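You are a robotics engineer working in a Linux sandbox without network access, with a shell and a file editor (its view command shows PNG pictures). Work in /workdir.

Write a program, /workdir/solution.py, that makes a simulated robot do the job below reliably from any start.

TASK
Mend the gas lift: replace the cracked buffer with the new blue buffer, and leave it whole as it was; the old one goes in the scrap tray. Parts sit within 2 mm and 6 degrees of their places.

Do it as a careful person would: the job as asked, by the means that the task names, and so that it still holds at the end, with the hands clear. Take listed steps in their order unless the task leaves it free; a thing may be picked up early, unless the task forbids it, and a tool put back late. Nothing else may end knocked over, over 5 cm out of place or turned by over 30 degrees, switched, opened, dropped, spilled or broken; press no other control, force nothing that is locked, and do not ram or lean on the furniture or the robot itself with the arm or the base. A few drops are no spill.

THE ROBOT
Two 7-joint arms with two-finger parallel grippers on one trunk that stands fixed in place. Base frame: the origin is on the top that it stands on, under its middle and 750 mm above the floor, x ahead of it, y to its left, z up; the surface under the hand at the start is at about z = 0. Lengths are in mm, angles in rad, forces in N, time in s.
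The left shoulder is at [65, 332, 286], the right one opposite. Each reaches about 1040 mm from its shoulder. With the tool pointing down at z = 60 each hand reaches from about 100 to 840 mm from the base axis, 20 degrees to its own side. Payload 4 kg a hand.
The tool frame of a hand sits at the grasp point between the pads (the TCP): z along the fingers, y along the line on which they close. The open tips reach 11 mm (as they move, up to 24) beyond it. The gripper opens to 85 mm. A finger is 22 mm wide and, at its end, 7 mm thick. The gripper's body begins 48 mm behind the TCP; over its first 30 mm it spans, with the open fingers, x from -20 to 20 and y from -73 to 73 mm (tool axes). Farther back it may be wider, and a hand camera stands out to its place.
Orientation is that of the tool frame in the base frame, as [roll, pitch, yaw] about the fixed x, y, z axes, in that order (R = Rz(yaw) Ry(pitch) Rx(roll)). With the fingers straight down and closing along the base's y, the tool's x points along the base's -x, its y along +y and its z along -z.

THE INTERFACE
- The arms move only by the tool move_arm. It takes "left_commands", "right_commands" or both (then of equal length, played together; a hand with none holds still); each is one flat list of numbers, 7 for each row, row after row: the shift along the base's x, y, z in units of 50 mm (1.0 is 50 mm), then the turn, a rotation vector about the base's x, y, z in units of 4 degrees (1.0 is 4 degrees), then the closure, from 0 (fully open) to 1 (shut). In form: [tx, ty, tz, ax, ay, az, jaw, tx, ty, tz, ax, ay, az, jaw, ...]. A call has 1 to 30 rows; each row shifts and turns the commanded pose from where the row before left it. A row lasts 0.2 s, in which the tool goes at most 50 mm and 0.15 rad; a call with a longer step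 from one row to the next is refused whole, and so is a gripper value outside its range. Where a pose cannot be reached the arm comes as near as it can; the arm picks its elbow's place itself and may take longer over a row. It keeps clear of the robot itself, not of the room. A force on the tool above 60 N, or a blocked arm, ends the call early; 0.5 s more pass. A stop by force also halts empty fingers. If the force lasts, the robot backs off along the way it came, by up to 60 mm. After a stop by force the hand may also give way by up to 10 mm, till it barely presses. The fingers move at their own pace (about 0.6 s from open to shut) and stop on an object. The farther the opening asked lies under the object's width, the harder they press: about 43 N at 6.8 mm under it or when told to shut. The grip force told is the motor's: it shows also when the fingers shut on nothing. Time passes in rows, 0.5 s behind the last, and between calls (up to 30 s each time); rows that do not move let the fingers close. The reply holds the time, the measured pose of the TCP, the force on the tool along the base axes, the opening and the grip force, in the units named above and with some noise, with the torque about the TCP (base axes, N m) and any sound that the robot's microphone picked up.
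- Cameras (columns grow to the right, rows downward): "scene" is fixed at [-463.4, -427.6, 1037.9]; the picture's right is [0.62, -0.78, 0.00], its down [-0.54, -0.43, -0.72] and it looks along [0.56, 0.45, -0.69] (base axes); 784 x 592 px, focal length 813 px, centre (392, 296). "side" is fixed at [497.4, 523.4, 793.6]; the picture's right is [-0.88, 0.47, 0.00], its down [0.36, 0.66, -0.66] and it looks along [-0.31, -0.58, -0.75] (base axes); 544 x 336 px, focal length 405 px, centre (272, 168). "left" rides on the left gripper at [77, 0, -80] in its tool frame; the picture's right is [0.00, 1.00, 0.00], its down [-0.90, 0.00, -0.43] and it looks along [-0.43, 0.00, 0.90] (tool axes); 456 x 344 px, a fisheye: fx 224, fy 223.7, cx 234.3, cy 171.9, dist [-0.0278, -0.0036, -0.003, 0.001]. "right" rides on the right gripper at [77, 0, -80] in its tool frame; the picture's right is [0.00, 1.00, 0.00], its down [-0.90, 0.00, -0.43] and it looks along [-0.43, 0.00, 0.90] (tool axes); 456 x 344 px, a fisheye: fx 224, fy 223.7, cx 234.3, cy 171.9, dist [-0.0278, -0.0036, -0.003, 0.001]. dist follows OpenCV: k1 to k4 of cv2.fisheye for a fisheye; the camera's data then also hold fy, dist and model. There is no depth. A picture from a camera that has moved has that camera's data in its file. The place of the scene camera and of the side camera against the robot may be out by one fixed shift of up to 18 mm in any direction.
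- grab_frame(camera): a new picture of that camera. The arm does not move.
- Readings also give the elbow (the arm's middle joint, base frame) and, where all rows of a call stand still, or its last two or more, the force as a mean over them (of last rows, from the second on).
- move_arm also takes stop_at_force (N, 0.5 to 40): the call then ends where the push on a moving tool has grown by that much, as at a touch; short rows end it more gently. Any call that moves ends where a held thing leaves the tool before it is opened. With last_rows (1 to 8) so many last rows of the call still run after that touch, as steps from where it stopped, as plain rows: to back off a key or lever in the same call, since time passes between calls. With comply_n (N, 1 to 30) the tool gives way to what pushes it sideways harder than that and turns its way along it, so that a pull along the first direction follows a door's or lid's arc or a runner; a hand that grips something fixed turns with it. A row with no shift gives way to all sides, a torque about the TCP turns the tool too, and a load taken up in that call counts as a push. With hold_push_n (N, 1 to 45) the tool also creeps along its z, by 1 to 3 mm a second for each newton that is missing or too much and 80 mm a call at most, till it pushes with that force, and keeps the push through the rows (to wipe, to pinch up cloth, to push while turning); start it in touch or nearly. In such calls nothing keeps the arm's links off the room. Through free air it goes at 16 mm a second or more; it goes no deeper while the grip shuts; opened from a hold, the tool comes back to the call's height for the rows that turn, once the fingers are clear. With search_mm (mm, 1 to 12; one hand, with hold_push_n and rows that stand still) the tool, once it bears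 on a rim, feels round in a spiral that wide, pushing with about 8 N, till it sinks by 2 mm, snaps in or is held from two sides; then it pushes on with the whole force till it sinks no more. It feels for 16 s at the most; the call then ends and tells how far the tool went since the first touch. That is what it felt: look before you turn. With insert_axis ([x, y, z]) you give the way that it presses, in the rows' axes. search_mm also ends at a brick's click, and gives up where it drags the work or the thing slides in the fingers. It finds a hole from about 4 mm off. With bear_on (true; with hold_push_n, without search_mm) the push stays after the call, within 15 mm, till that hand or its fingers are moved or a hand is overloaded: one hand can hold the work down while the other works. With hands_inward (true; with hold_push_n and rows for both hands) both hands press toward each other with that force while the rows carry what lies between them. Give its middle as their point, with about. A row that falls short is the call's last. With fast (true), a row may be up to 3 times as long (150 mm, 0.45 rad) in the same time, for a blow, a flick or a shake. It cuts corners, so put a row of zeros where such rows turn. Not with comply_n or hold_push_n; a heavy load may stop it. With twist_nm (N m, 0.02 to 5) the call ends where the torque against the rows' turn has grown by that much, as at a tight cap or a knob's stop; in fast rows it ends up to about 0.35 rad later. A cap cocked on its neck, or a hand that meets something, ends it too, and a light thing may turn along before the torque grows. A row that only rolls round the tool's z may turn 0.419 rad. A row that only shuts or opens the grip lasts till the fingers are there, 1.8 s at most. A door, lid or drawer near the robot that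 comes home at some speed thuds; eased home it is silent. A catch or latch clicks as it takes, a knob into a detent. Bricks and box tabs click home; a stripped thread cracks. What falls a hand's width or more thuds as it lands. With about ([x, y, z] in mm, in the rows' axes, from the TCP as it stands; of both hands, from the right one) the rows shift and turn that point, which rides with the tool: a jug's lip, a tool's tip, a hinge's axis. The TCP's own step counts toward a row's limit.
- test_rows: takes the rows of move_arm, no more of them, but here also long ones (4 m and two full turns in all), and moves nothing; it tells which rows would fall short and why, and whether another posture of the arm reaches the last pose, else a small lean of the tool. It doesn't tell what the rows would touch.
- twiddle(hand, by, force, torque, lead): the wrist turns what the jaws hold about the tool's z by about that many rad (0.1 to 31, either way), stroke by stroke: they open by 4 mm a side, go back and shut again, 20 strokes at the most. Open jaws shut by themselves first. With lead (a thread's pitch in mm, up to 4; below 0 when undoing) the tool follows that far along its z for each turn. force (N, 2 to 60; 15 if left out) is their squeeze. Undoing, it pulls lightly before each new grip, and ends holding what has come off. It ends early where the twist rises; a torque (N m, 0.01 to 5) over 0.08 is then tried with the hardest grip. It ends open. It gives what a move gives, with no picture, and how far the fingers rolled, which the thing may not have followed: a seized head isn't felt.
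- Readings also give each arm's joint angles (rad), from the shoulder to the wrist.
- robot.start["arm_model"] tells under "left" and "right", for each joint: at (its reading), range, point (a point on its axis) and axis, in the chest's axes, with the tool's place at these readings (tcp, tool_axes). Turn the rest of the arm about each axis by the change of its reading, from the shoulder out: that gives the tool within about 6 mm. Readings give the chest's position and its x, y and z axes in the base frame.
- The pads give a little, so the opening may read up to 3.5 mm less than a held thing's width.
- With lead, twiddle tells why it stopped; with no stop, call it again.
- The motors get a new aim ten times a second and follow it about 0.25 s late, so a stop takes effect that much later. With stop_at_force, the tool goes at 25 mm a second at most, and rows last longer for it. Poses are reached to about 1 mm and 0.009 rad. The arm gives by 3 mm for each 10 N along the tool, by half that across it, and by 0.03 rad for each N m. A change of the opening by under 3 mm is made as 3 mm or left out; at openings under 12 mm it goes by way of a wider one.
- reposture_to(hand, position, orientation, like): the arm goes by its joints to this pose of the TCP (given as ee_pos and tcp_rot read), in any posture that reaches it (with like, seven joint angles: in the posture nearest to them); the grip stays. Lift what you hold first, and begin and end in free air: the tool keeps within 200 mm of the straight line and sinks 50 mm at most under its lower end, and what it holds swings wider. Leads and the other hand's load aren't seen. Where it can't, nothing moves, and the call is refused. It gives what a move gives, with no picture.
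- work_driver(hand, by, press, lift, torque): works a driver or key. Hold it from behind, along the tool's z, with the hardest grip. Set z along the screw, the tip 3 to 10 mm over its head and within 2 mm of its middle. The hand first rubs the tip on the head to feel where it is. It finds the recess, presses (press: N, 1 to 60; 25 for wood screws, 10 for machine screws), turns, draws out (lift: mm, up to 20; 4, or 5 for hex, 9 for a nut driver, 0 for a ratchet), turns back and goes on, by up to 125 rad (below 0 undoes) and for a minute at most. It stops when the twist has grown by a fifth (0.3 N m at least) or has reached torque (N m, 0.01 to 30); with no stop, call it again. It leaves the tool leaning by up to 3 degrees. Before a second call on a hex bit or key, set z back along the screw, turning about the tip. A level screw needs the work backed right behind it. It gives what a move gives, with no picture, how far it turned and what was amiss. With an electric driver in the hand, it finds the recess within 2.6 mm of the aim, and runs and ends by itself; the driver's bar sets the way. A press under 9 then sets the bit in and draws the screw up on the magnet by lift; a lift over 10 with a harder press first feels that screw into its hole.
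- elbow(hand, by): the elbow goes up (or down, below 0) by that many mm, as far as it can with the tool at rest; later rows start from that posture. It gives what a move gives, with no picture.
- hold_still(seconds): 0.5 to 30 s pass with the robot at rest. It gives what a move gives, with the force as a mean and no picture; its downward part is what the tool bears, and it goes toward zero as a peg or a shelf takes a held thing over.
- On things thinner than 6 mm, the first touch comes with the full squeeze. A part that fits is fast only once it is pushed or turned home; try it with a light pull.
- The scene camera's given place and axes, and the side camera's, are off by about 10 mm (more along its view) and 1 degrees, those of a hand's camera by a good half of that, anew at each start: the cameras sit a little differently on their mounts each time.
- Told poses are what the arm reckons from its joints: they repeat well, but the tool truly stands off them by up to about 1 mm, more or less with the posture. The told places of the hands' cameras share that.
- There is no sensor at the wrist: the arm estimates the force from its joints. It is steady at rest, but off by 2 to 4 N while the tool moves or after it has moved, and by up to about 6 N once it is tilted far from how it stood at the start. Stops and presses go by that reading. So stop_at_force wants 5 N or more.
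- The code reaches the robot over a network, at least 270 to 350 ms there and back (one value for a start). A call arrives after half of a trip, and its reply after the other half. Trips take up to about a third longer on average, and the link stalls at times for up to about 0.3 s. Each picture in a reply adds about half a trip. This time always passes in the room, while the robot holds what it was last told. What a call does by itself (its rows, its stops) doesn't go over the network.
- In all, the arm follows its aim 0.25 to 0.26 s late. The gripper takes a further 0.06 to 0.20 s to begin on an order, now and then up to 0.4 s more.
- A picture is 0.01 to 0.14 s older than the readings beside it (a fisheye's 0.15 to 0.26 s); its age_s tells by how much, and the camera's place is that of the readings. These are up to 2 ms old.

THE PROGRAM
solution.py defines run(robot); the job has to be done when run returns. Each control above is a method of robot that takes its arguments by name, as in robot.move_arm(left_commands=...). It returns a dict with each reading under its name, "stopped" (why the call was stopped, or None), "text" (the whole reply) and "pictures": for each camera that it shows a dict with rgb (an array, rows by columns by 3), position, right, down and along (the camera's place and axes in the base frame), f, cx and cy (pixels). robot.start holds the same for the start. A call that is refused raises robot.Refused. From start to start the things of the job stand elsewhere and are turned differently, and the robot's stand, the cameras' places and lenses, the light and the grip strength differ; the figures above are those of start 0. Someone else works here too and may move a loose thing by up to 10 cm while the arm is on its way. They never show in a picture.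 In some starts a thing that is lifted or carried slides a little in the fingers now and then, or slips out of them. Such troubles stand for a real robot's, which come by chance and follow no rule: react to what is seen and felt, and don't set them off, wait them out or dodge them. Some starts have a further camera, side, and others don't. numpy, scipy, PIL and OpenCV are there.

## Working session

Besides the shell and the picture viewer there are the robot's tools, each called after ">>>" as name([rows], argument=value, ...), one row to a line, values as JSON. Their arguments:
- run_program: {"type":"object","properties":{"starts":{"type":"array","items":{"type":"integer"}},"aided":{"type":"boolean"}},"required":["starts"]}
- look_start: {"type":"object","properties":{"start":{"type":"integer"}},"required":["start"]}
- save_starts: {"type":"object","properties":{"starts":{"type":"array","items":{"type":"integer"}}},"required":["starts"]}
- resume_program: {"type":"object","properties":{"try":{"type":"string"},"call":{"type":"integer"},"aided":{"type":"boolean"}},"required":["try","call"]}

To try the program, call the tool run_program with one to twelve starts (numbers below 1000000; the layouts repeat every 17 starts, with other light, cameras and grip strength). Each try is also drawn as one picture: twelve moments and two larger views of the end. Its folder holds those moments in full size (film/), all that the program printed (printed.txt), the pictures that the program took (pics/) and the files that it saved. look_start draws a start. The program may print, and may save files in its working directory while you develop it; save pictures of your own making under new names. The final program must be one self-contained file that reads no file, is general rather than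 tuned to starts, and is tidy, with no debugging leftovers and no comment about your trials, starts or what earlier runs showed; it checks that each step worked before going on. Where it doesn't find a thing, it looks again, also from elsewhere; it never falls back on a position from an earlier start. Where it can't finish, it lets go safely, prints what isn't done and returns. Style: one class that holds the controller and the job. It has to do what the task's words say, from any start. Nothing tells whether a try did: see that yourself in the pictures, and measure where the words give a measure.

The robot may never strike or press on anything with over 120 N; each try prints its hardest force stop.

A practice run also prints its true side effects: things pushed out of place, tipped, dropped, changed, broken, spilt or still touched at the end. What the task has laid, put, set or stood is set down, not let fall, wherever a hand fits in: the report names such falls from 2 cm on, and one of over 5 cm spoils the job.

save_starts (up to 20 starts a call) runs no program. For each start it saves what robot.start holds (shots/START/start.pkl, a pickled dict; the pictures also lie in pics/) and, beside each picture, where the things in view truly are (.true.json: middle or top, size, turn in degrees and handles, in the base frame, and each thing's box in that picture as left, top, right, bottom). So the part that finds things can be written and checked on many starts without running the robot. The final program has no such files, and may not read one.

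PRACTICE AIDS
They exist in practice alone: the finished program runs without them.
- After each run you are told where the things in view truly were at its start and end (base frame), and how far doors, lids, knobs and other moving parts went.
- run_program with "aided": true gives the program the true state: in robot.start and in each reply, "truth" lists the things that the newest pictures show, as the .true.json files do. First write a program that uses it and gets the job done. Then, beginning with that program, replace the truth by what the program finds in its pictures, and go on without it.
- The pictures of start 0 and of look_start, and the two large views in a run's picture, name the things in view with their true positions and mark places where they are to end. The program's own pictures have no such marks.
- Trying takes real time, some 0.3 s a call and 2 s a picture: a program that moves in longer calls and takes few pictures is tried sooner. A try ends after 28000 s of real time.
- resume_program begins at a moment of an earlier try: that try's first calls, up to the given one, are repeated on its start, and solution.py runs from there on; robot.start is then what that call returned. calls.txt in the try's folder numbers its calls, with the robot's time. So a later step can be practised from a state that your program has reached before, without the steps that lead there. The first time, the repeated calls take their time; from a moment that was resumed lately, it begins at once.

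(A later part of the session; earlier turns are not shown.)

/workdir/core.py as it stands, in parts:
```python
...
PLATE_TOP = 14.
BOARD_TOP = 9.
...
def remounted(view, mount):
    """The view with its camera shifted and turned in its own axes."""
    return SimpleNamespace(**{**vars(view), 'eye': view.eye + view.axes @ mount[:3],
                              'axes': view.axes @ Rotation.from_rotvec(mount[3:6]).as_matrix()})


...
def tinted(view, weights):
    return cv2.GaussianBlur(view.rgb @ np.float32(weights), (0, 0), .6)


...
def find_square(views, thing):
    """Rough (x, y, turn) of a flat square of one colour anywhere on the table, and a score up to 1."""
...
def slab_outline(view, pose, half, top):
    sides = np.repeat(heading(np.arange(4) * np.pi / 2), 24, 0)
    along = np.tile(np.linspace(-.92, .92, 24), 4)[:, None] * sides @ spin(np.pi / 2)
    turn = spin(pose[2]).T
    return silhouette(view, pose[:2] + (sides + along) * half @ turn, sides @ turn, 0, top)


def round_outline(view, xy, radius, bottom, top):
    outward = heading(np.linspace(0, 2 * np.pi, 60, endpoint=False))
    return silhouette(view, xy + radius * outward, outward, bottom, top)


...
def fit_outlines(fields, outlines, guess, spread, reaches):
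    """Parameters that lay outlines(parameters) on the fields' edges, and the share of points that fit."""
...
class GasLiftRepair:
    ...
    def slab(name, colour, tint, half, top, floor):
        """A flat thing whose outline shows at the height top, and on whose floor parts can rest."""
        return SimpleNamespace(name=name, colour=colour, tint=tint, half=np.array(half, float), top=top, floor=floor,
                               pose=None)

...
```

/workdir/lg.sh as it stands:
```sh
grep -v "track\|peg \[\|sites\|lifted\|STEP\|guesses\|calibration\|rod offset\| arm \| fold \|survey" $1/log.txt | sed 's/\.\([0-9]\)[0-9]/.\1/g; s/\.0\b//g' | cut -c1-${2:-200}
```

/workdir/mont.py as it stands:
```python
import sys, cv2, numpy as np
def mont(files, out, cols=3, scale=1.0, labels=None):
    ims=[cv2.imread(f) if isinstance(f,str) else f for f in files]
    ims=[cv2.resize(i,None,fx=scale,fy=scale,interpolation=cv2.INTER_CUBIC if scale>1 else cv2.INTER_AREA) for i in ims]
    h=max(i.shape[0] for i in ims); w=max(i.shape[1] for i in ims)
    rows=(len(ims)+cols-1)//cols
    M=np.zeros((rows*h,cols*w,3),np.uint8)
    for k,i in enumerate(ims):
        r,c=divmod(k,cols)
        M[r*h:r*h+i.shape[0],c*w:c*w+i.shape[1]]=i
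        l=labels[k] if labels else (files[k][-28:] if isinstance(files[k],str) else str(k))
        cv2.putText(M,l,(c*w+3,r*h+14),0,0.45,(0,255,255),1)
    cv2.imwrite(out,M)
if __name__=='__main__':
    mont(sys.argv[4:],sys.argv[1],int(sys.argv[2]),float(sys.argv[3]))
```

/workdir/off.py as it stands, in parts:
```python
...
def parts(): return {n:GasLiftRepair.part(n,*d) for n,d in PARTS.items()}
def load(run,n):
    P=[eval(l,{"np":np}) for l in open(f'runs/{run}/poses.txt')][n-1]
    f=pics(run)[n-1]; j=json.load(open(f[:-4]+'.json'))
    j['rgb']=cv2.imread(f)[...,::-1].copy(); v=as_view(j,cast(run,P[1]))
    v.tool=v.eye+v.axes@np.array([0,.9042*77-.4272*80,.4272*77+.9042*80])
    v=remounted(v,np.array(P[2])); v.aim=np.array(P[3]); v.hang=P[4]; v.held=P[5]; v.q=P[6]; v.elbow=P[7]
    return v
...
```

>>> run_program(starts=[43,44,45,46,47,48,49,50,51,52,53,54])

```text
start 43: the program ran to its end; ended at 526 s after 259 calls; force stops 0; side effects: none; picture: runs/059_start43/film.png
truly, at the start (base frame, mm): gas lift stand middle [290.0, -85.0, 105.0], turned -109.0 degrees; blue buffer middle [275.0, -348.0, 18.0], turned 137.0 degrees; outer tube middle [290.0, -85.0, 130.0], turned -109.0 degrees; thrust washer middle [290.0, -85.0, 197.0], turned -109.0 degrees; retaining cap middle [290.0, -85.0, 206.0], turned -109.0 degrees; scrap top [271.0, 88.0, 4.0], turned -90.0 degrees; peg board middle [310.0, -293.0, 13.0], turned -91.0 degrees; gas lift leaflet middle [582.0, -21.0, 133.0], turned -88.0 degrees; scrap tray middle [271.0, 88.0, 15.0], turned -90.0 degrees
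truly, at the end (base frame, mm): gas lift stand middle [290.0, -85.0, 105.0], turned -109.0 degrees; blue buffer middle [290.0, -85.0, 171.0], turned 136.0 degrees; outer tube middle [291.0, -85.0, 130.0], turned -105.0 degrees; thrust washer middle [290.0, -86.0, 197.0], turned -109.0 degrees; retaining cap middle [290.0, -85.0, 206.0], turned -107.0 degrees; cracked buffer middle [265.0, 88.0, 13.0], turned -109.0 degrees; scrap top [271.0, 88.0, 4.0], turned -90.0 degrees; scrap tray middle [271.0, 88.0, 15.0], turned -90.0 degrees; peg board middle [310.0, -293.0, 13.0], turned -91.0 degrees; gas lift leaflet middle [582.0, -21.0, 133.0], turned -88.0 degrees
The gas lift is mended.

start 44: the program ran to its end; ended at 502 s after 257 calls; force stops 0; side effects: none; picture: runs/059_start44/film.png
truly, at the start (base frame, mm): gas lift stand middle [227.0, -86.0, 105.0], turned -67.0 degrees; blue buffer middle [249.0, -347.0, 18.0], turned 36.0 degrees; outer tube middle [227.0, -86.0, 130.0], turned -67.0 degrees; thrust washer middle [227.0, -86.0, 197.0], turned -67.0 degrees; retaining cap middle [227.0, -86.0, 206.0], turned -67.0 degrees; scrap top [246.0, 90.0, 4.0], turned -79.0 degrees; gas lift leaflet middle [568.0, -21.0, 133.0], turned -102.0 degrees; scrap tray middle [246.0, 90.0, 15.0], turned -79.0 degrees
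truly, at the end (base frame, mm): gas lift stand middle [227.0, -86.0, 105.0], turned -67.0 degrees; blue buffer middle [227.0, -86.0, 171.0], turned 36.0 degrees; outer tube middle [226.0, -86.0, 130.0], turned -67.0 degrees; thrust washer middle [227.0, -86.0, 197.0], turned -67.0 degrees; retaining cap middle [227.0, -86.0, 206.0], turned -68.0 degrees; cracked buffer middle [241.0, 87.0, 13.0], turned -68.0 degrees; scrap top [246.0, 90.0, 4.0], turned -79.0 degrees; scrap tray middle [246.0, 90.0, 15.0], turned -79.0 degrees; peg board middle [294.0, -289.0, 13.0], turned -90.0 degrees; gas lift leaflet middle [568.0, -21.0, 133.0], turned -102.0 degrees
The gas lift is mended.

start 45: the program ran to its end; ended at 528 s after 257 calls; force stops 0; side effects: none; picture: runs/059_start45/film.png
truly, at the start (base frame, mm): gas lift stand middle [344.0, -87.0, 105.0], turned -81.0 degrees; blue buffer middle [290.0, -326.0, 18.0], turned -167.0 degrees; outer tube middle [344.0, -87.0, 130.0], turned -81.0 degrees; thrust washer middle [344.0, -87.0, 197.0], turned -81.0 degrees; retaining cap middle [344.0, -87.0, 206.0], turned -81.0 degrees; scrap top [237.0, 92.0, 4.0], turned -92.0 degrees; gas lift leaflet middle [592.0, 27.0, 133.0], turned -91.0 degrees; peg board middle [295.0, -290.0, 13.0], turned -90.0 degrees; scrap tray middle [237.0, 92.0, 15.0], turned -92.0 degrees
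truly, at the end (base frame, mm): gas lift stand middle [344.0, -86.0, 105.0], turned -80.0 degrees; blue buffer middle [344.0, -86.0, 171.0], turned 109.0 degrees; outer tube middle [343.0, -86.0, 130.0], turned -79.0 degrees; thrust washer middle [344.0, -86.0, 197.0], turned -79.0 degrees; retaining cap middle [344.0, -86.0, 206.0], turned -77.0 degrees; cracked buffer middle [234.0, 92.0, 13.0], turned -76.0 degrees; scrap top [237.0, 92.0, 4.0], turned -92.0 degrees; gas lift leaflet middle [592.0, 27.0, 133.0], turned -91.0 degrees; scrap tray middle [237.0, 92.0, 15.0], turned -92.0 degrees; peg board middle [295.0, -290.0, 13.0], turned -90.0 degrees
The gas lift is mended.

start 46: the program ran to its end; ended at 557 s after 261 calls; force stops 0; side effects: none; picture: runs/059_start46/film.png
truly, at the start (base frame, mm): gas lift stand middle [297.0, -301.0, 105.0], turned -40.0 degrees; blue buffer middle [493.0, -527.0, 18.0], turned 5.0 degrees; outer tube middle [297.0, -301.0, 130.0], turned -40.0 degrees; thrust washer middle [297.0, -301.0, 197.0], turned -40.0 degrees; retaining cap middle [297.0, -301.0, 206.0], turned -40.0 degrees; scrap top [160.0, -211.0, 4.0], turned -47.0 degrees; gas lift leaflet middle [649.0, -149.0, 133.0], turned -43.0 degrees; peg board middle [460.0, -438.0, 13.0], turned -33.0 degrees
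truly, at the end (base frame, mm): gas lift stand middle [297.0, -301.0, 105.0], turned -40.0 degrees; blue buffer middle [297.0, -301.0, 171.0], turned 13.0 degrees; outer tube middle [296.0, -301.0, 130.0], turned -46.0 degrees; thrust washer middle [297.0, -301.0, 197.0], turned -41.0 degrees; retaining cap middle [297.0, -301.0, 206.0], turned -45.0 degrees; cracked buffer middle [159.0, -207.0, 13.0], turned 87.0 degrees; scrap top [160.0, -211.0, 4.0], turned -47.0 degrees; scrap tray middle [160.0, -211.0, 15.0], turned -47.0 degrees; peg board middle [460.0, -439.0, 13.0], turned -33.0 degrees; gas lift leaflet middle [649.0, -149.0, 133.0], turned -43.0 degrees
The gas lift is mended.

start 47: the program ran to its end; ended at 538 s after 261 calls; force stops 0; side effects: none; picture: runs/059_start47/film.png
truly, at the start (base frame, mm): gas lift stand middle [303.0, 297.0, 105.0], turned -121.0 degrees; blue buffer middle [114.0, 84.0, 18.0], turned -51.0 degrees; outer tube middle [303.0, 297.0, 130.0], turned -121.0 degrees; thrust washer middle [303.0, 297.0, 197.0], turned -121.0 degrees; retaining cap middle [303.0, 297.0, 206.0], turned -121.0 degrees; scrap top [457.0, 367.0, 4.0], turned -133.0 degrees; gas lift leaflet middle [575.0, 85.0, 133.0], turned -126.0 degrees; peg board middle [186.0, 104.0, 13.0], turned -123.0 degrees; scrap tray middle [457.0, 367.0, 15.0], turned -133.0 degrees
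truly, at the end (base frame, mm): gas lift stand middle [303.0, 297.0, 105.0], turned -121.0 degrees; blue buffer middle [303.0, 297.0, 171.0], turned -50.0 degrees; outer tube middle [303.0, 297.0, 130.0], turned -121.0 degrees; thrust washer middle [303.0, 297.0, 197.0], turned -121.0 degrees; retaining cap middle [303.0, 297.0, 206.0], turned -121.0 degrees; cracked buffer middle [463.0, 371.0, 13.0], turned -120.0 degrees; scrap top [457.0, 367.0, 4.0], turned -133.0 degrees; scrap tray middle [457.0, 367.0, 15.0], turned -133.0 degrees; peg board middle [186.0, 104.0, 13.0], turned -123.0 degrees; gas lift leaflet middle [575.0, 85.0, 133.0], turned -126.0 degrees
The gas lift is mended.

start 48: the program ran to its end; ended at 519 s after 260 calls; force stops 0; side effects: none; picture: runs/059_start48/film.png
truly, at the start (base frame, mm): gas lift stand middle [269.0, -96.0, 105.0], turned -81.0 degrees; blue buffer middle [319.0, -329.0, 18.0], turned 93.0 degrees; outer tube middle [269.0, -96.0, 130.0], turned -81.0 degrees; thrust washer middle [269.0, -96.0, 197.0], turned -81.0 degrees; retaining cap middle [269.0, -96.0, 206.0], turned -81.0 degrees; scrap top [254.0, 78.0, 4.0], turned -98.0 degrees; gas lift leaflet middle [596.0, -46.0, 133.0], turned -87.0 degrees; scrap tray middle [254.0, 78.0, 15.0], turned -98.0 degrees; peg board middle [295.0, -290.0, 13.0], turned -90.0 degrees
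truly, at the end (base frame, mm): gas lift stand middle [269.0, -96.0, 105.0], turned -81.0 degrees; blue buffer middle [269.0, -96.0, 171.0], turned 93.0 degrees; outer tube middle [268.0, -95.0, 130.0], turned -75.0 degrees; thrust washer middle [269.0, -95.0, 197.0], turned -78.0 degrees; retaining cap middle [269.0, -96.0, 206.0], turned -80.0 degrees; cracked buffer middle [249.0, 79.0, 13.0], turned -81.0 degrees; scrap top [254.0, 78.0, 4.0], turned -98.0 degrees; scrap tray middle [254.0, 78.0, 15.0], turned -98.0 degrees; peg board middle [295.0, -290.0, 13.0], turned -90.0 degrees; gas lift leaflet middle [596.0, -46.0, 133.0], turned -87.0 degrees
The gas lift is mended.

start 49: the program ran to its end; ended at 540 s after 265 calls; force stops 0; side effects: none; picture: runs/059_start49/film.png
truly, at the start (base frame, mm): gas lift stand middle [342.0, 82.0, 105.0], turned -89.0 degrees; blue buffer middle [308.0, -148.0, 18.0], turned 26.0 degrees; outer tube middle [342.0, 82.0, 130.0], turned -89.0 degrees; thrust washer middle [342.0, 82.0, 197.0], turned -89.0 degrees; retaining cap middle [342.0, 82.0, 206.0], turned -89.0 degrees; scrap top [221.0, 242.0, 4.0], turned -75.0 degrees; gas lift leaflet middle [537.0, 138.0, 133.0], turned -93.0 degrees; scrap tray middle [221.0, 242.0, 15.0], turned -75.0 degrees
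truly, at the end (base frame, mm): gas lift stand middle [342.0, 82.0, 105.0], turned -89.0 degrees; blue buffer middle [343.0, 83.0, 171.0], turned 38.0 degrees; outer tube middle [342.0, 83.0, 130.0], turned -92.0 degrees; thrust washer middle [342.0, 82.0, 197.0], turned -90.0 degrees; retaining cap middle [342.0, 82.0, 206.0], turned -90.0 degrees; cracked buffer middle [225.0, 245.0, 13.0], turned -89.0 degrees; scrap top [221.0, 243.0, 4.0], turned -75.0 degrees; gas lift leaflet middle [537.0, 138.0, 133.0], turned -93.0 degrees; scrap tray middle [221.0, 243.0, 15.0], turned -75.0 degrees; peg board middle [295.0, -140.0, 13.0], turned -90.0 degrees; orange work t-shirt middle [183.0, 642.0, 44.0], its own corners (two of the hem, then the upper outer ends) [[191.0, 548.0, 3.0], [165.0, 652.0, 2.0], [311.0, 561.0, 12.0], [123.0, 573.0, 1.0]], the middle of its top edge [215.0, 752.0, 5.0], 12% lying open
The gas lift is mended.

start 50: the program ran to its end; ended at 552 s after 265 calls; force stops 0; side effects: none; picture: runs/059_start50/film.png
truly, at the start (base frame, mm): gas lift stand middle [289.0, -266.0, 105.0], turned -45.0 degrees; blue buffer middle [487.0, -374.0, 18.0], turned 91.0 degrees; outer tube middle [289.0, -266.0, 130.0], turned -45.0 degrees; thrust washer middle [289.0, -266.0, 197.0], turned -45.0 degrees; retaining cap middle [289.0, -266.0, 206.0], turned -45.0 degrees; scrap top [176.0, -171.0, 4.0], turned -43.0 degrees; gas lift leaflet middle [604.0, -70.0, 133.0], turned -56.0 degrees
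truly, at the end (base frame, mm): gas lift stand middle [289.0, -266.0, 105.0], turned -45.0 degrees; blue buffer middle [289.0, -266.0, 171.0], turned 66.0 degrees; outer tube middle [289.0, -266.0, 130.0], turned -45.0 degrees; thrust washer middle [289.0, -266.0, 197.0], turned -45.0 degrees; retaining cap middle [289.0, -266.0, 206.0], turned -60.0 degrees; cracked buffer middle [178.0, -175.0, 13.0], turned -53.0 degrees; scrap top [176.0, -171.0, 4.0], turned -43.0 degrees; scrap tray middle [176.0, -171.0, 15.0], turned -43.0 degrees; peg board middle [457.0, -365.0, 13.0], turned -41.0 degrees; gas lift leaflet middle [604.0, -70.0, 133.0], turned -56.0 degrees
The gas lift is mended.

start 51: the program ran to its end; ended at 40 s after 30 calls; force stops 0; side effects: none; picture: runs/059_start51/film.png
truly, at the start (base frame, mm): gas lift stand middle [309.0, 57.0, 105.0], turned -92.0 degrees; blue buffer middle [189.0, -187.0, 18.0], turned 158.0 degrees; outer tube middle [309.0, 57.0, 130.0], turned -92.0 degrees; thrust washer middle [309.0, 57.0, 197.0], turned -92.0 degrees; retaining cap middle [309.0, 57.0, 206.0], turned -92.0 degrees; scrap top [188.0, 229.0, 4.0], turned -104.0 degrees; gas lift leaflet middle [530.0, -26.0, 133.0], turned -100.0 degrees; peg board middle [253.0, -142.0, 13.0], turned -89.0 degrees
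truly, at the end (base frame, mm): gas lift stand middle [309.0, 57.0, 105.0], turned -92.0 degrees; blue buffer middle [189.0, -187.0, 18.0], turned 158.0 degrees; outer tube middle [309.0, 57.0, 130.0], turned -92.0 degrees; thrust washer middle [309.0, 57.0, 197.0], turned -92.0 degrees; retaining cap middle [309.0, 57.0, 206.0], turned -92.0 degrees; scrap top [188.0, 229.0, 4.0], turned -104.0 degrees; gas lift leaflet middle [530.0, -26.0, 133.0], turned -100.0 degrees; peg board middle [253.0, -142.0, 13.0], turned -89.0 degrees; scrap tray middle [188.0, 229.0, 15.0], turned -104.0 degrees; orange work t-shirt middle [133.0, 642.0, 44.0], its own corners (two of the hem, then the upper outer ends) [[141.0, 548.0, 3.0], [115.0, 652.0, 2.0], [261.0, 561.0, 12.0], [73.0, 573.0, 1.0]], the middle of its top edge [165.0, 752.0, 5.0], 12% lying open
Stopped because the stand and the board could not be measured. Not done: put the cracked buffer in the scrap tray, fit the new buffer, fit the bearing on the lower washer, fit the upper washer, fit the tube, fit the top washer, fit the cap.

start 52: the program ran to its end; ended at 531 s after 262 calls; force stops 0; side effects: none; picture: runs/059_start52/film.png
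truly, at the start (base frame, mm): gas lift stand middle [327.0, -82.0, 105.0], turned -76.0 degrees; blue buffer middle [294.0, -322.0, 18.0], turned -61.0 degrees; outer tube middle [327.0, -82.0, 130.0], turned -76.0 degrees; thrust washer middle [327.0, -82.0, 197.0], turned -76.0 degrees; retaining cap middle [327.0, -82.0, 206.0], turned -76.0 degrees; scrap top [229.0, 87.0, 4.0], turned -78.0 degrees; scrap tray middle [229.0, 87.0, 15.0], turned -78.0 degrees; gas lift leaflet middle [583.0, -39.0, 133.0], turned -79.0 degrees
truly, at the end (base frame, mm): gas lift stand middle [327.0, -82.0, 105.0], turned -76.0 degrees; blue buffer middle [327.0, -82.0, 171.0], turned -61.0 degrees; outer tube middle [326.0, -83.0, 130.0], turned -75.0 degrees; thrust washer middle [327.0, -82.0, 197.0], turned -75.0 degrees; retaining cap middle [327.0, -82.0, 206.0], turned -76.0 degrees; cracked buffer middle [226.0, 84.0, 13.0], turned -76.0 degrees; scrap top [229.0, 87.0, 4.0], turned -78.0 degrees; gas lift leaflet middle [583.0, -39.0, 133.0], turned -79.0 degrees; scrap tray middle [229.0, 87.0, 15.0], turned -78.0 degrees; peg board middle [271.0, -286.0, 13.0], turned -91.0 degrees
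The gas lift is mended.

start 53: the program ran to its end; ended at 453 s after 478 calls; force stops 0; side effects: none; picture: runs/059_start53/film.png
truly, at the start (base frame, mm): gas lift stand middle [225.0, 288.0, 105.0], turned -137.0 degrees; blue buffer middle [69.0, 78.0, 18.0], turned -121.0 degrees; outer tube middle [225.0, 288.0, 130.0], turned -137.0 degrees; thrust washer middle [225.0, 288.0, 197.0], turned -137.0 degrees; retaining cap middle [225.0, 288.0, 206.0], turned -137.0 degrees; scrap top [378.0, 390.0, 4.0], turned -108.0 degrees; gas lift leaflet middle [443.0, 19.0, 133.0], turned -144.0 degrees; scrap tray middle [378.0, 390.0, 15.0], turned -108.0 degrees
truly, at the end (base frame, mm): gas lift stand middle [225.0, 288.0, 105.0], turned -137.0 degrees; blue buffer middle [69.0, 78.0, 18.0], turned -121.0 degrees; thrust washer middle [226.0, 288.0, 181.0], turned -137.0 degrees; ball bearing middle [225.0, 288.0, 185.0], turned -136.0 degrees; thrust washer middle [147.0, -19.0, 24.0], turned -137.0 degrees; outer tube middle [68.0, 216.0, 25.0], turned -71.0 degrees; thrust washer middle [142.0, 85.0, 19.0], turned -138.0 degrees; retaining cap middle [143.0, -19.0, 16.0], turned -139.0 degrees; cracked buffer middle [226.0, 288.0, 171.0], turned -137.0 degrees; scrap top [378.0, 390.0, 4.0], turned -108.0 degrees; scrap tray middle [378.0, 390.0, 15.0], turned -108.0 degrees; peg board middle [145.0, 81.0, 13.0], turned -135.0 degrees; gas lift leaflet middle [443.0, 19.0, 133.0], turned -144.0 degrees
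Trying again because the tube slipped out of the fingers.
Trying again because there is no way to carry the tube.
Trying again because there is no way to carry the tube.
Trying again because there is no way to carry the tube.
Trying again because there is no way to carry the tube.
Trying again because there is no way to carry the tube.
Trying again because there is no way to carry the tube.
Trying again because there is no way to carry the tube.
Trying again because there is no way to carry the tube.
Trying again because there is no way to carry the tube.
Stopped because all tries with the tube have failed. Not done: put the cracked buffer in the scrap tray, fit the new buffer, fit the upper washer, fit the tube, fit the top washer, fit the cap.

start 54: the program ran to its end; ended at 520 s after 257 calls; force stops 0; side effects: none; picture: runs/059_start54/film.png
truly, at the start (base frame, mm): gas lift stand middle [244.0, -93.0, 105.0], turned -74.0 degrees; blue buffer middle [225.0, -359.0, 18.0], turned 61.0 degrees; outer tube middle [244.0, -93.0, 130.0], turned -74.0 degrees; thrust washer middle [244.0, -93.0, 197.0], turned -74.0 degrees; retaining cap middle [244.0, -93.0, 206.0], turned -74.0 degrees; scrap top [256.0, 92.0, 4.0], turned -94.0 degrees; gas lift leaflet middle [588.0, -176.0, 133.0], turned -97.0 degrees; scrap tray middle [256.0, 92.0, 15.0], turned -94.0 degrees
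truly, at the end (base frame, mm): gas lift stand middle [244.0, -93.0, 105.0], turned -74.0 degrees; outer tube middle [243.0, -93.0, 130.0], turned -75.0 degrees; thrust washer middle [244.0, -93.0, 197.0], turned -74.0 degrees; retaining cap middle [244.0, -93.0, 206.0], turned -74.0 degrees; cracked buffer middle [249.0, 92.0, 13.0], turned -74.0 degrees; scrap top [256.0, 92.0, 4.0], turned -94.0 degrees; scrap tray middle [256.0, 92.0, 15.0], turned -94.0 degrees; peg board middle [295.0, -290.0, 13.0], turned -90.0 degrees; gas lift leaflet middle [588.0, -176.0, 133.0], turned -97.0 degrees
The gas lift is mended.
```

```bash
cd /workdir; cat runs/059_start51/log.txt | cut -c1-250; grep -h calibration runs/059_start*/log.txt | cut -c1-200; sh lg.sh runs/059_start53 200 | head -60
```

```text
0 c0 p0 survey stand 0.76 peg board 0.74 scrap tray 0.88
0 c0 p0 arm right 7.21 -4.16
0 c1 p0 fold 1.00 1.00 [133.74 477.75 440.00 1.00 0.00]
40 c30 p7 calibration 7 0.17 [0.00 0.00 0.00] [0.00 0.00 0.00] [302.00 56.00 0.00 246.00 -152.00 0.09 97.50 97.50 0.00 0.00]
40 c30 p7 END
42 c30 p7 calibration 7 0.93 [-5.27 -0.05 -8.63] [-2.97 -5.77 -1.11] [290.05 -85.36 1.24 309.25 -293.37 -0.02 100.16 94.41 0.43 0.11]
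41 c30 p7 calibration 7 0.93 [-3.00 -1.73 -1.98] [-5.14 -2.09 3.06] [227.16 -85.46 0.40 295.95 -290.14 0.00 100.05 94.29 0.23 0.19]
44 c30 p7 calibration 7 0.93 [-1.21 4.44 -7.67] [-9.56 0.22 5.43] [343.37 -87.19 0.16 294.26 -290.97 -0.00 100.54 94.95 0.11 0.37]
42 c30 p7 calibration 7 0.92 [0.21 -4.06 -10.05] [3.88 3.09 5.70] [296.04 -300.68 0.87 459.55 -438.33 1.00 100.25 94.31 0.19 -0.20]
42 c30 p7 calibration 7 0.91 [0.14 -3.22 -4.13] [1.91 -1.45 -3.02] [302.81 297.30 1.04 186.64 102.88 1.00 95.19 100.69 0.05 0.05]
43 c31 p7 calibration 7 0.92 [1.62 -4.29 3.34] [-4.18 7.80 -6.56] [268.73 -95.56 0.16 294.64 -290.51 -0.00 100.34 94.59 0.31 0.20]
40 c30 p7 calibration 7 0.90 [-4.93 0.08 -18.89] [-9.28 -2.29 -1.25] [342.74 82.30 0.02 295.78 -140.94 -0.00 100.43 94.72 -0.03 -0.25]
41 c30 p7 calibration 7 0.90 [-0.64 -3.00 0.30] [2.26 4.78 -7.07] [288.46 -265.65 0.78 457.00 -364.68 0.86 100.65 94.99 0.09 -0.19]
40 c30 p7 calibration 7 0.17 [0.00 0.00 0.00] [0.00 0.00 0.00] [302.00 56.00 0.00 246.00 -152.00 0.09 97.50 97.50 0.00 0.00]
44 c31 p7 calibration 7 0.93 [1.41 2.29 -0.87] [0.43 3.23 0.63] [326.17 -82.82 0.24 270.51 -287.45 -0.03 100.28 94.52 0.07 0.27]
45 c31 p7 calibration 7 0.91 [-0.20 -5.59 -8.00] [3.71 -1.87 0.97] [225.56 287.56 0.76 145.33 79.23 0.79 94.92 100.65 -0.14 0.24]
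43 c30 p7 calibration 7 0.92 [-1.28 -0.82 -10.60] [-6.50 -0.53 5.32] [243.98 -93.39 0.28 294.78 -290.88 -0.00 100.43 94.88 0.08 0.14]
53 c35 p8 sight new buffer 9 [-1.3 -2.6] 0.6 0.9
53 c36 p8 plan cap 0 [225.4 288 225.5 -2.2 0] [145.7 -18.3 35.5 -2.2 0]
60 c39 p9 sight cap seat [0.4 0.5] 0.4 1
68 c42 p9 grip cap 19.6 25.5 [0.9, 0.4, 1.3] [0 0.6 0.9] [0, np.float64(0)]
72 c43 p9 TEXT heard: pop
80 c47 p10 in hand cap -0.7 0.1 0.2 19.6
85 c49 p10 touch [0.8]
90 c52 p11 sight cap 9 [-0.9 -1.5] 0.5 1
90 c53 p11 plan top washer 0 [225.4 287.7 216.5 -2.2 0] [140.4 84.1 38.5 -2.2 0]
97 c56 p12 sight top washer seat [-0.3 0] 0.5 1
105 c59 p12 grip top washer 25.2 25.5 [-0.5, -0.9, -0.1] [0.1 0.4 -0.2] [0, np.float64(0.007263754559577)]
115 c64 p13 in hand top washer 0.7 -0.1 0.4 25.2
121 c66 p13 touch [-6.7 0.3]
121 c66 p13 down 0 0.3 -6.7 [0.8, -0.3, 1]
126 c69 p14 sight top washer 18 [-0.3 -0.3] 0.4 0.9
126 c70 p14 plan tube 0 [225.1 287.6 192 -2.2 0] [145 -19.9 136 -2.2 0]
134 c73 p15 sight tube seat [0.3 0] 0.6 1
150 c77 p15 grip tube 49.1 23.2 [0.9, -1.2, 0.6] [-0.1 0 0.1] [0, np.float64(0)]
162 c82 p16 in hand tube 1.4 -0.1 0.3 49.1
167 c84 p16 touch [0.3]
170 c85 p16 TEXT heard: thud
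172 c87 p17 sight tube 9 [1.8 0] 0.5 1
172 c88 p17 plan tube 0 [146.2 -19.9 136 -2.2 0] [245.6 507.7 127 -2.2 0]
175 c91 p18 sight tube 9 [0.2 -0.2] 0.5 1
184 c94 p18 grip tube 49.1 24.7 [2.5, 0.1, 1.7] [-0.6 -0 0.4] [0, np.float64(-0.0072637545595874)]
193 c98 p18 TEXT heard: thud, thud
193 c98 p18 TEXT stopped in row 17 (left hand): the held thing left the tool; the commanded pose is now the measured one
193 c98 p18 MISHAP the tube slipped out of the fingers 42.8 [207 309.9 355.1 -2.2 0]
205 c108 p21 sight tube 0 [8.4 -8.4] 0 0
205 c108 p21 not seen
214 c116 p23 shape tube [0 0 0.1] [183.3 459.8 63.5] [0 0 1]
222 c120 p24 sight tube 9 [-4.3 2.2] 0 0.1
222 c120 p24 not seen
231 c128 p26 shape tube [0 0.1 0.1] [137.7 8.7 34] [0.7 -0.7 0]
238 c132 p27 sight tube 84 [15.4 11.6] 0 0.1
238 c132 p27 not seen
246 c140 p29 sight tube 4 [-11 -14.2] 0 0.1
246 c140 p29 not seen
257 c148 p31 shape tube [0 0.1 0.1] [369.6 354.6 29] [-0.9 0.3 0]
268 c156 p33 sight tube 0 [-5.2 -11] 0.1 0.4
268 c156 p33 not seen
279 c164 p35 shape tube [0.3 0.5 0.5] [67.1 215.9 25] [-0.9 -0.3 0]
302 c174 p37 openness 0.1 0.3
302 c202 p37 MISHAP there is no way to carry the tube 84.8 [223.9 171.3 100 -2.8 0]
324 c237 p39 MISHAP there is no way to carry the tube 84.8 [222 281 265 -2.2 0]
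340 c270 p41 MISHAP there is no way to carry the tube 84.8 [222 281 265 -2.2 0]
356 c303 p43 MISHAP there is no way to carry the tube 84.8 [222 281 265 -2.2 0]
372 c337 p45 MISHAP there is no way to carry the tube 84.8 [222 281 265 -2.2 0]
388 c371 p47 MISHAP there is no way to carry the tube 84.8 [222 281 265 -2.2 0]
404 c404 p49 MISHAP there is no way to carry the tube 84.8 [222 281 265 -2.2 0]
420 c438 p51 MISHAP there is no way to carry the tube 84.8 [222 281 265 -2.2 0]
436 c472 p53 MISHAP there is no way to carry the tube 84.8 [222 281 265 -2.2 0]
452 c478 p55 END
```

View /workdir/runs/059_start51/film.png

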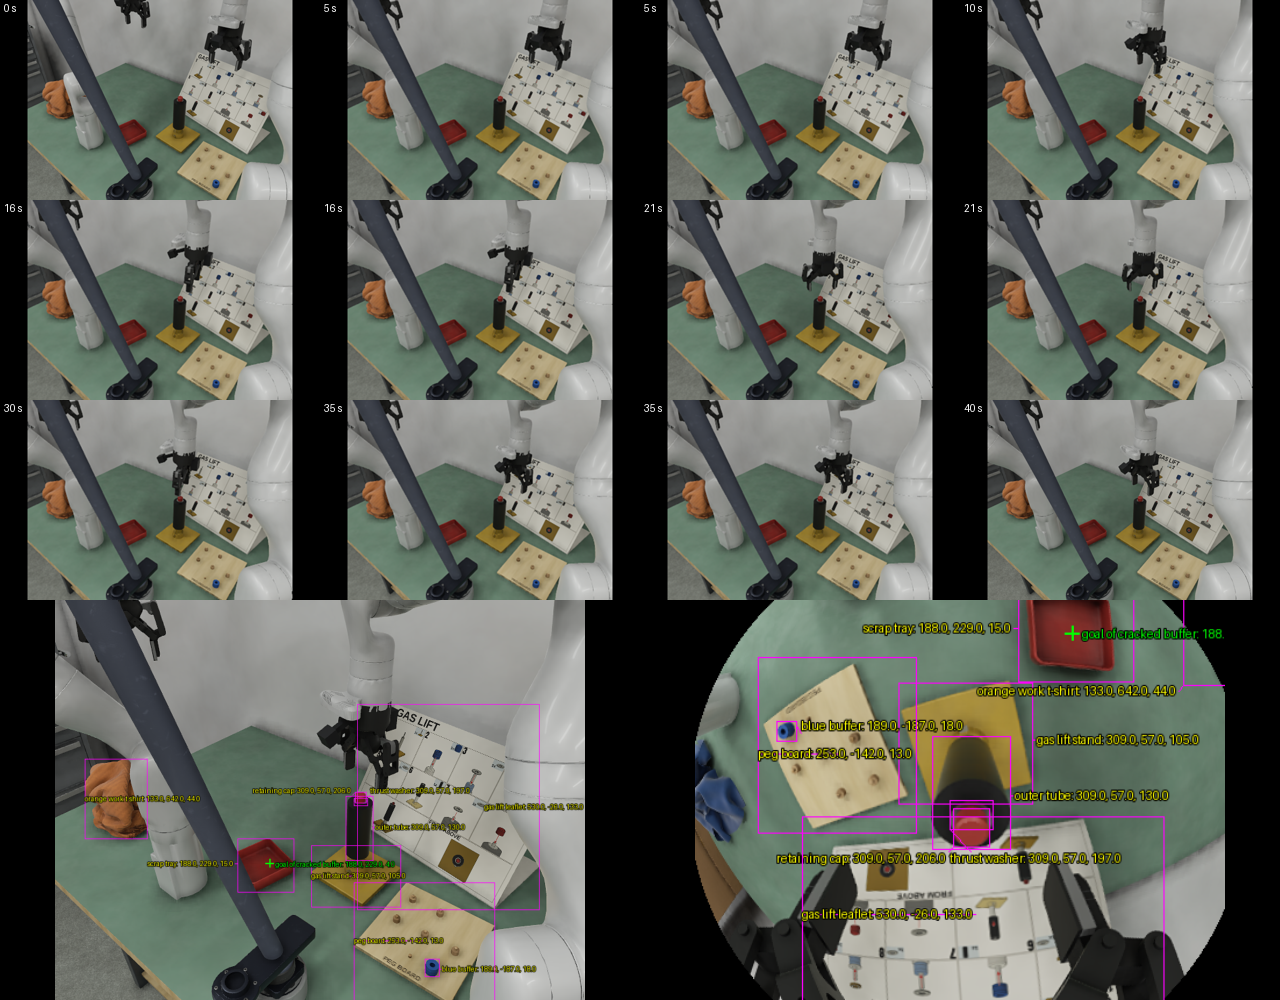

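View /workdir/runs/059_start53/film.png

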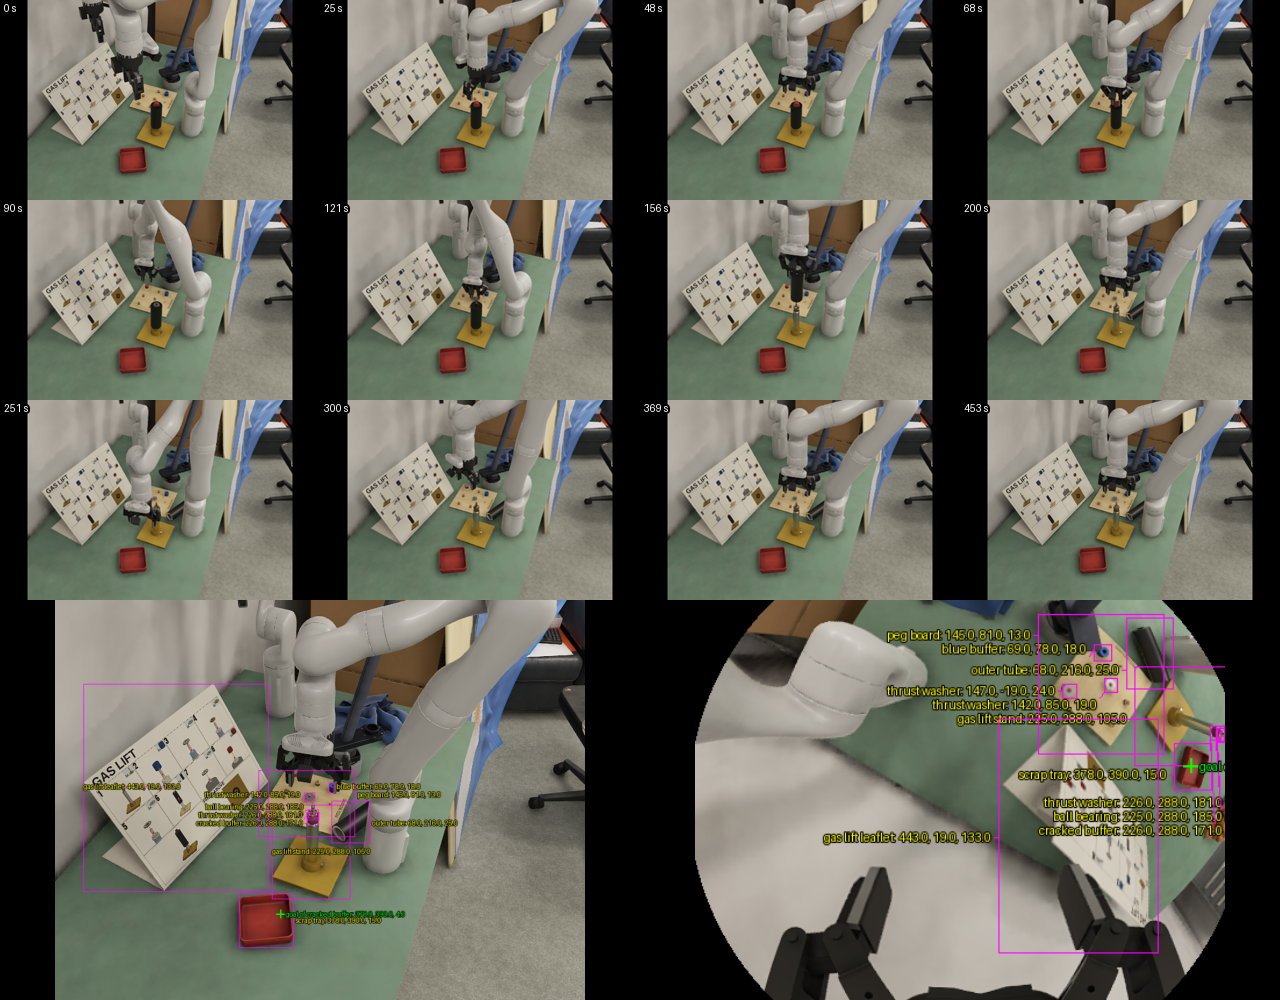

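```bash
cd /workdir && cat > t35.py <<'EOF'
from off import *
import core
run='059_start51'
views=[load(run,n) for n in range(1,8)]
G=GasLiftRepair
stand=G.slab('stand', 'yellow', (1, 0, -1), (70, 70), 12., PLATE_TOP); board=G.slab('peg board', 'wood', (1, -.7, -.3), (97.5, 97.5), BOARD_TOP, BOARD_TOP)
stand.pose,board.pose=(find_square(views,t)[0] for t in (stand,board)); cap=parts()['cap']
print(stand.pose,board.pose)
def outlines(values):
    lines = []
    for view in (remounted(view, values[:6]) for view in views):
        lines += [slab_outline(view, values[6:9], stand.half, stand.top),
                  slab_outline(view, values[9:12], values[12:14], board.top),
                  round_outline(view, values[6:8] + values[14:], cap.radius, cap.seat, cap.seat + 13.5)]
    return lines
fields = [tinted(view, tint) for view in views for tint in (stand.tint, board.tint, (1, -1, 0))]
guess = np.r_[np.zeros(6), stand.pose, board.pose, board.half, 0, 0]
spread = [6] * 3 + [.012] * 3 + [10, 10, .1] * 2 + [3, 3, 1, 1]
ls=core.least_squares
def spy(*a,**k):
    r=ls(*a,**k); print(r.nfev,r.status,round(r.cost,1),r.x, 'maxjac',abs(r.jac).max()); return r
core.least_squares=spy
print(core.fit_outlines(fields, outlines, guess, spread, (20, 14, 10, 6, 3, 2)))
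for v in views: print(v.eye)
EOF
python3 t35.py
```

```text
[302.  56.   0.] [ 246.   -152.      0.09]
12 0 6578.0 [0. 0. 0. 0. 0. 0. 0. 0. 0. 0. 0. 0. 0. 0. 0. 0.] maxjac 17.92613427400214
12 0 4148.9 [0. 0. 0. 0. 0. 0. 0. 0. 0. 0. 0. 0. 0. 0. 0. 0.] maxjac 17.69148916656296
12 0 2394.0 [0. 0. 0. 0. 0. 0. 0. 0. 0. 0. 0. 0. 0. 0. 0. 0.] maxjac 17.259710355510965
12 0 1044.6 [0. 0. 0. 0. 0. 0. 0. 0. 0. 0. 0. 0. 0. 0. 0. 0.] maxjac 15.79225378317165
12 0 257.3 [0. 0. 0. 0. 0. 0. 0. 0. 0. 0. 0. 0. 0. 0. 0. 0.] maxjac 11.377218283058456
12 0 172.5 [0. 0. 0. 0. 0. 0. 0. 0. 0. 0. 0. 0. 0. 0. 0. 0.] maxjac 11.377218283058456
(array([   0.  ,    0.  ,    0.  ,    0.  ,    0.  ,    0.  ,  302.  ,   56.  ,    0.  ,  246.  , -152.  ,    0.09,   97.5 ,   97.5 ,    0.  ,    0.  ]), np.float64(0.17233560090702948))
[256.8  69.6 419.9]
[292.   84.3 369.9]
[353.1 106.2 345.2]
[309.7  57.8 329.6]
[281.5 122.8 344.2]
[291.   51.9 330.2]
[228.5  70.5 344.7]
```

```bash
cd /workdir && grep REFUSED runs/059_start53/log.txt | head -28 | cut -c1-330
```

```text
302 c175 p37 REFUSED [241.99 512.74 72.58 -0.94 -0.60] 19 left hand would fall short: row 12, 13, 14, 15, 16, 17, 18, 19 (row 12: the arm would meet the robot's body; short by 57.0 mm and 0.384 rad; another posture of the arm reaches the last pose)
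302 c176 p37 REFUSED [301.99 572.74 72.58 -0.94 -0.60] 19 left hand would fall short: row 12, 13, 14, 15, 16, 17, 18, 19 (row 12: the arm would meet the robot's body; short by 71.0 mm and 0.384 rad; another posture of the arm reaches the last pose)
302 c177 p37 REFUSED [541.99 352.74 72.58 -0.94 -0.60] 19 left hand would fall short: row 12, 13, 14, 15, 16, 17, 18, 19 (row 12: the arm would meet the robot's body; short by 82.0 mm and 0.384 rad; another posture of the arm reaches the last pose)
302 c178 p37 REFUSED [242.83 511.59 73.40 -0.94 -0.45] 19 left hand would fall short: row 12, 13, 14, 15, 16, 17, 18, 19 (row 12: the arm would meet the robot's body; short by 57.0 mm and 0.384 rad; another posture of the arm reaches the last pose)
302 c179 p37 REFUSED [302.83 571.59 73.40 -0.94 -0.45] 19 left hand would fall short: row 12, 13, 14, 15, 16, 17, 18, 19 (row 12: the arm would meet the robot's body; short by 71.0 mm and 0.384 rad; another posture of the arm reaches the last pose)
302 c180 p37 REFUSED [542.83 351.59 73.40 -0.94 -0.45] 19 left hand would fall short: row 12, 13, 14, 15, 16, 17, 18, 19 (row 12: the arm would meet the robot's body; short by 81.0 mm and 0.384 rad; another posture of the arm reaches the last pose)
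302 c181 p37 REFUSED [243.73 510.35 74.01 -0.94 -0.30] 19 left hand would fall short: row 12, 13, 14, 15, 16, 17, 18, 19 (row 12: the arm would meet the robot's body; short by 57.0 mm and 0.384 rad; another posture of the arm reaches the last pose)
302 c182 p37 REFUSED [303.73 570.35 74.01 -0.94 -0.30] 19 left hand would fall short: row 12, 13, 14, 15, 16, 17, 18, 19 (row 12: the arm would meet the robot's body; short by 71.0 mm and 0.384 rad; another posture of the arm reaches the last pose)
302 c183 p37 REFUSED [543.73 350.35 74.01 -0.94 -0.30] 19 left hand would fall short: row 12, 13, 14, 15, 16, 17, 18, 19 (row 12: the arm would meet the robot's body; short by 75.0 mm and 0.349 rad; another posture of the arm reaches the last pose)
302 c184 p37 REFUSED [244.68 509.05 74.38 -0.94 -0.15] 19 left hand would fall short: row 11, 12, 13, 14, 15, 16, 17, 18, 19 (row 11: the arm would meet the robot's body; short by 24.0 mm and 0.0 rad; another posture of the arm reaches the last pose)
302 c185 p37 REFUSED [304.68 569.05 74.38 -0.94 -0.15] 19 left hand would fall short: row 11, 12, 13, 14, 15, 16, 17, 18, 19 (row 11: the arm would meet the robot's body; short by 24.0 mm and 0.0 rad; another posture of the arm reaches the last pose)
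302 c186 p37 REFUSED [544.68 349.05 74.38 -0.94 -0.15] 19 left hand would fall short: row 11, 12, 13, 14, 15, 16, 17, 18, 19 (row 11: the arm would meet the robot's body; short by 24.0 mm and 0.0 rad; another posture of the arm reaches the last pose)
302 c187 p37 REFUSED [243.23 509.89 74.01 -0.73 -0.30] 19 left hand would fall short: row 7, 8, 9, 10, 11, 12, 14, 15, 16, 17, 18, 19 (row 7: the arm would meet the robot's body; short by 23.0 mm and 0.873 rad; another posture of the arm reaches the last pose)
302 c188 p37 REFUSED [303.23 569.89 74.01 -0.73 -0.30] 19 left hand would fall short: row 7, 8, 9, 10, 11, 12, 13, 14, 15, 16, 17, 18, 19 (row 7: the arm would meet the robot's body; short by 23.0 mm and 0.873 rad; another posture of the arm reaches the last pose)
302 c189 p37 REFUSED [543.23 349.89 74.01 -0.73 -0.30] 19 left hand would fall short: row 7, 8, 9, 10, 11, 12 (row 7: the arm would meet the robot's body; short by 23.0 mm and 0.873 rad; another posture of the arm reaches the last pose)
302 c190 p37 REFUSED [242.09 510.92 73.40 -0.73 -0.45] 19 left hand would fall short: row 7, 8, 9, 10, 11, 12, 13, 14, 15, 16, 17, 18, 19 (row 7: the arm would meet the robot's body; short by 23.0 mm and 0.838 rad; another posture of the arm reaches the last pose)
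302 c191 p37 REFUSED [302.09 570.92 73.40 -0.73 -0.45] 19 left hand would fall short: row 7, 8, 9, 10, 11, 12, 13, 14, 15, 16, 17, 18, 19 (row 7: the arm would meet the robot's body; short by 23.0 mm and 0.838 rad; another posture of the arm reaches the last pose)
302 c192 p37 REFUSED [542.09 350.92 73.40 -0.73 -0.45] 19 left hand would fall short: row 7, 8, 9, 10, 11, 12 (row 7: the arm would meet the robot's body; short by 23.0 mm and 0.838 rad; another posture of the arm reaches the last pose)
302 c193 p37 REFUSED [241.03 511.87 72.58 -0.73 -0.60] 19 left hand would fall short: row 7, 8, 9, 10, 11, 12, 13, 14, 15, 16, 17, 18, 19 (row 7: the arm would meet the robot's body; short by 21.0 mm and 0.803 rad; another posture of the arm reaches the last pose)
302 c194 p37 REFUSED [301.03 571.87 72.58 -0.73 -0.60] 19 left hand would fall short: row 7, 8, 9, 10, 11, 12, 13, 14, 15, 16, 17, 18, 19 (row 7: the arm would meet the robot's body; short by 21.0 mm and 0.803 rad; another posture of the arm reaches the last pose)
302 c195 p37 REFUSED [541.03 351.87 72.58 -0.73 -0.60] 19 left hand would fall short: row 7, 8, 9, 10, 11, 12 (row 7: the arm would meet the robot's body; short by 21.0 mm and 0.803 rad; another posture of the arm reaches the last pose)
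302 c196 p37 REFUSED [244.42 508.82 74.38 -0.73 -0.15] 19 left hand would fall short: row 7, 8, 9, 10, 11, 12, 14, 15, 16, 17 (row 7: the arm would meet the robot's body; short by 24.0 mm and 0.89 rad; another posture of the arm reaches the last pose)
302 c197 p37 REFUSED [304.42 568.82 74.38 -0.73 -0.15] 19 left hand would fall short: row 7, 8, 9, 10, 11, 12, 13, 14, 15, 16, 17, 18, 19 (row 7: the arm would meet the robot's body; short by 24.0 mm and 0.89 rad; another posture of the arm reaches the last pose)
302 c198 p37 REFUSED [544.42 348.82 74.38 -0.73 -0.15] 19 left hand would fall short: row 7, 8, 9, 10, 11, 12 (row 7: the arm would meet the robot's body; short by 24.0 mm and 0.89 rad; another posture of the arm reaches the last pose)
302 c199 p37 REFUSED [245.64 507.72 74.50 -0.94 0.00] 19 left hand would fall short: row 12, 13, 14, 15, 16, 17, 18, 19 (row 12: the arm would meet the robot's body; short by 58.0 mm and 0.401 rad; another posture of the arm reaches the last pose)
302 c200 p37 REFUSED [305.64 567.72 74.50 -0.94 0.00] 19 left hand would fall short: row 12, 13, 14, 15, 16, 17, 18, 19 (row 12: the arm would meet the robot's body; short by 72.0 mm and 0.401 rad; another posture of the arm reaches the last pose)
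302 c201 p37 REFUSED [545.64 347.72 74.50 -0.94 0.00] 19 left hand would fall short: row 12, 13, 14, 15, 16, 17, 18, 19 (row 12: the arm would meet the robot's body; short by 75.0 mm and 0.349 rad; another posture of the arm reaches the last pose)
302 c202 p37 REFUSED [245.64 507.72 74.50 -0.73 0.00] 19 left hand would fall short: row 7, 8, 9, 10, 11, 12, 14, 15, 16, 17 (row 7: the arm would meet the robot's body; short by 24.0 mm and 0.908 rad; another posture of the arm reaches the last pose)
```

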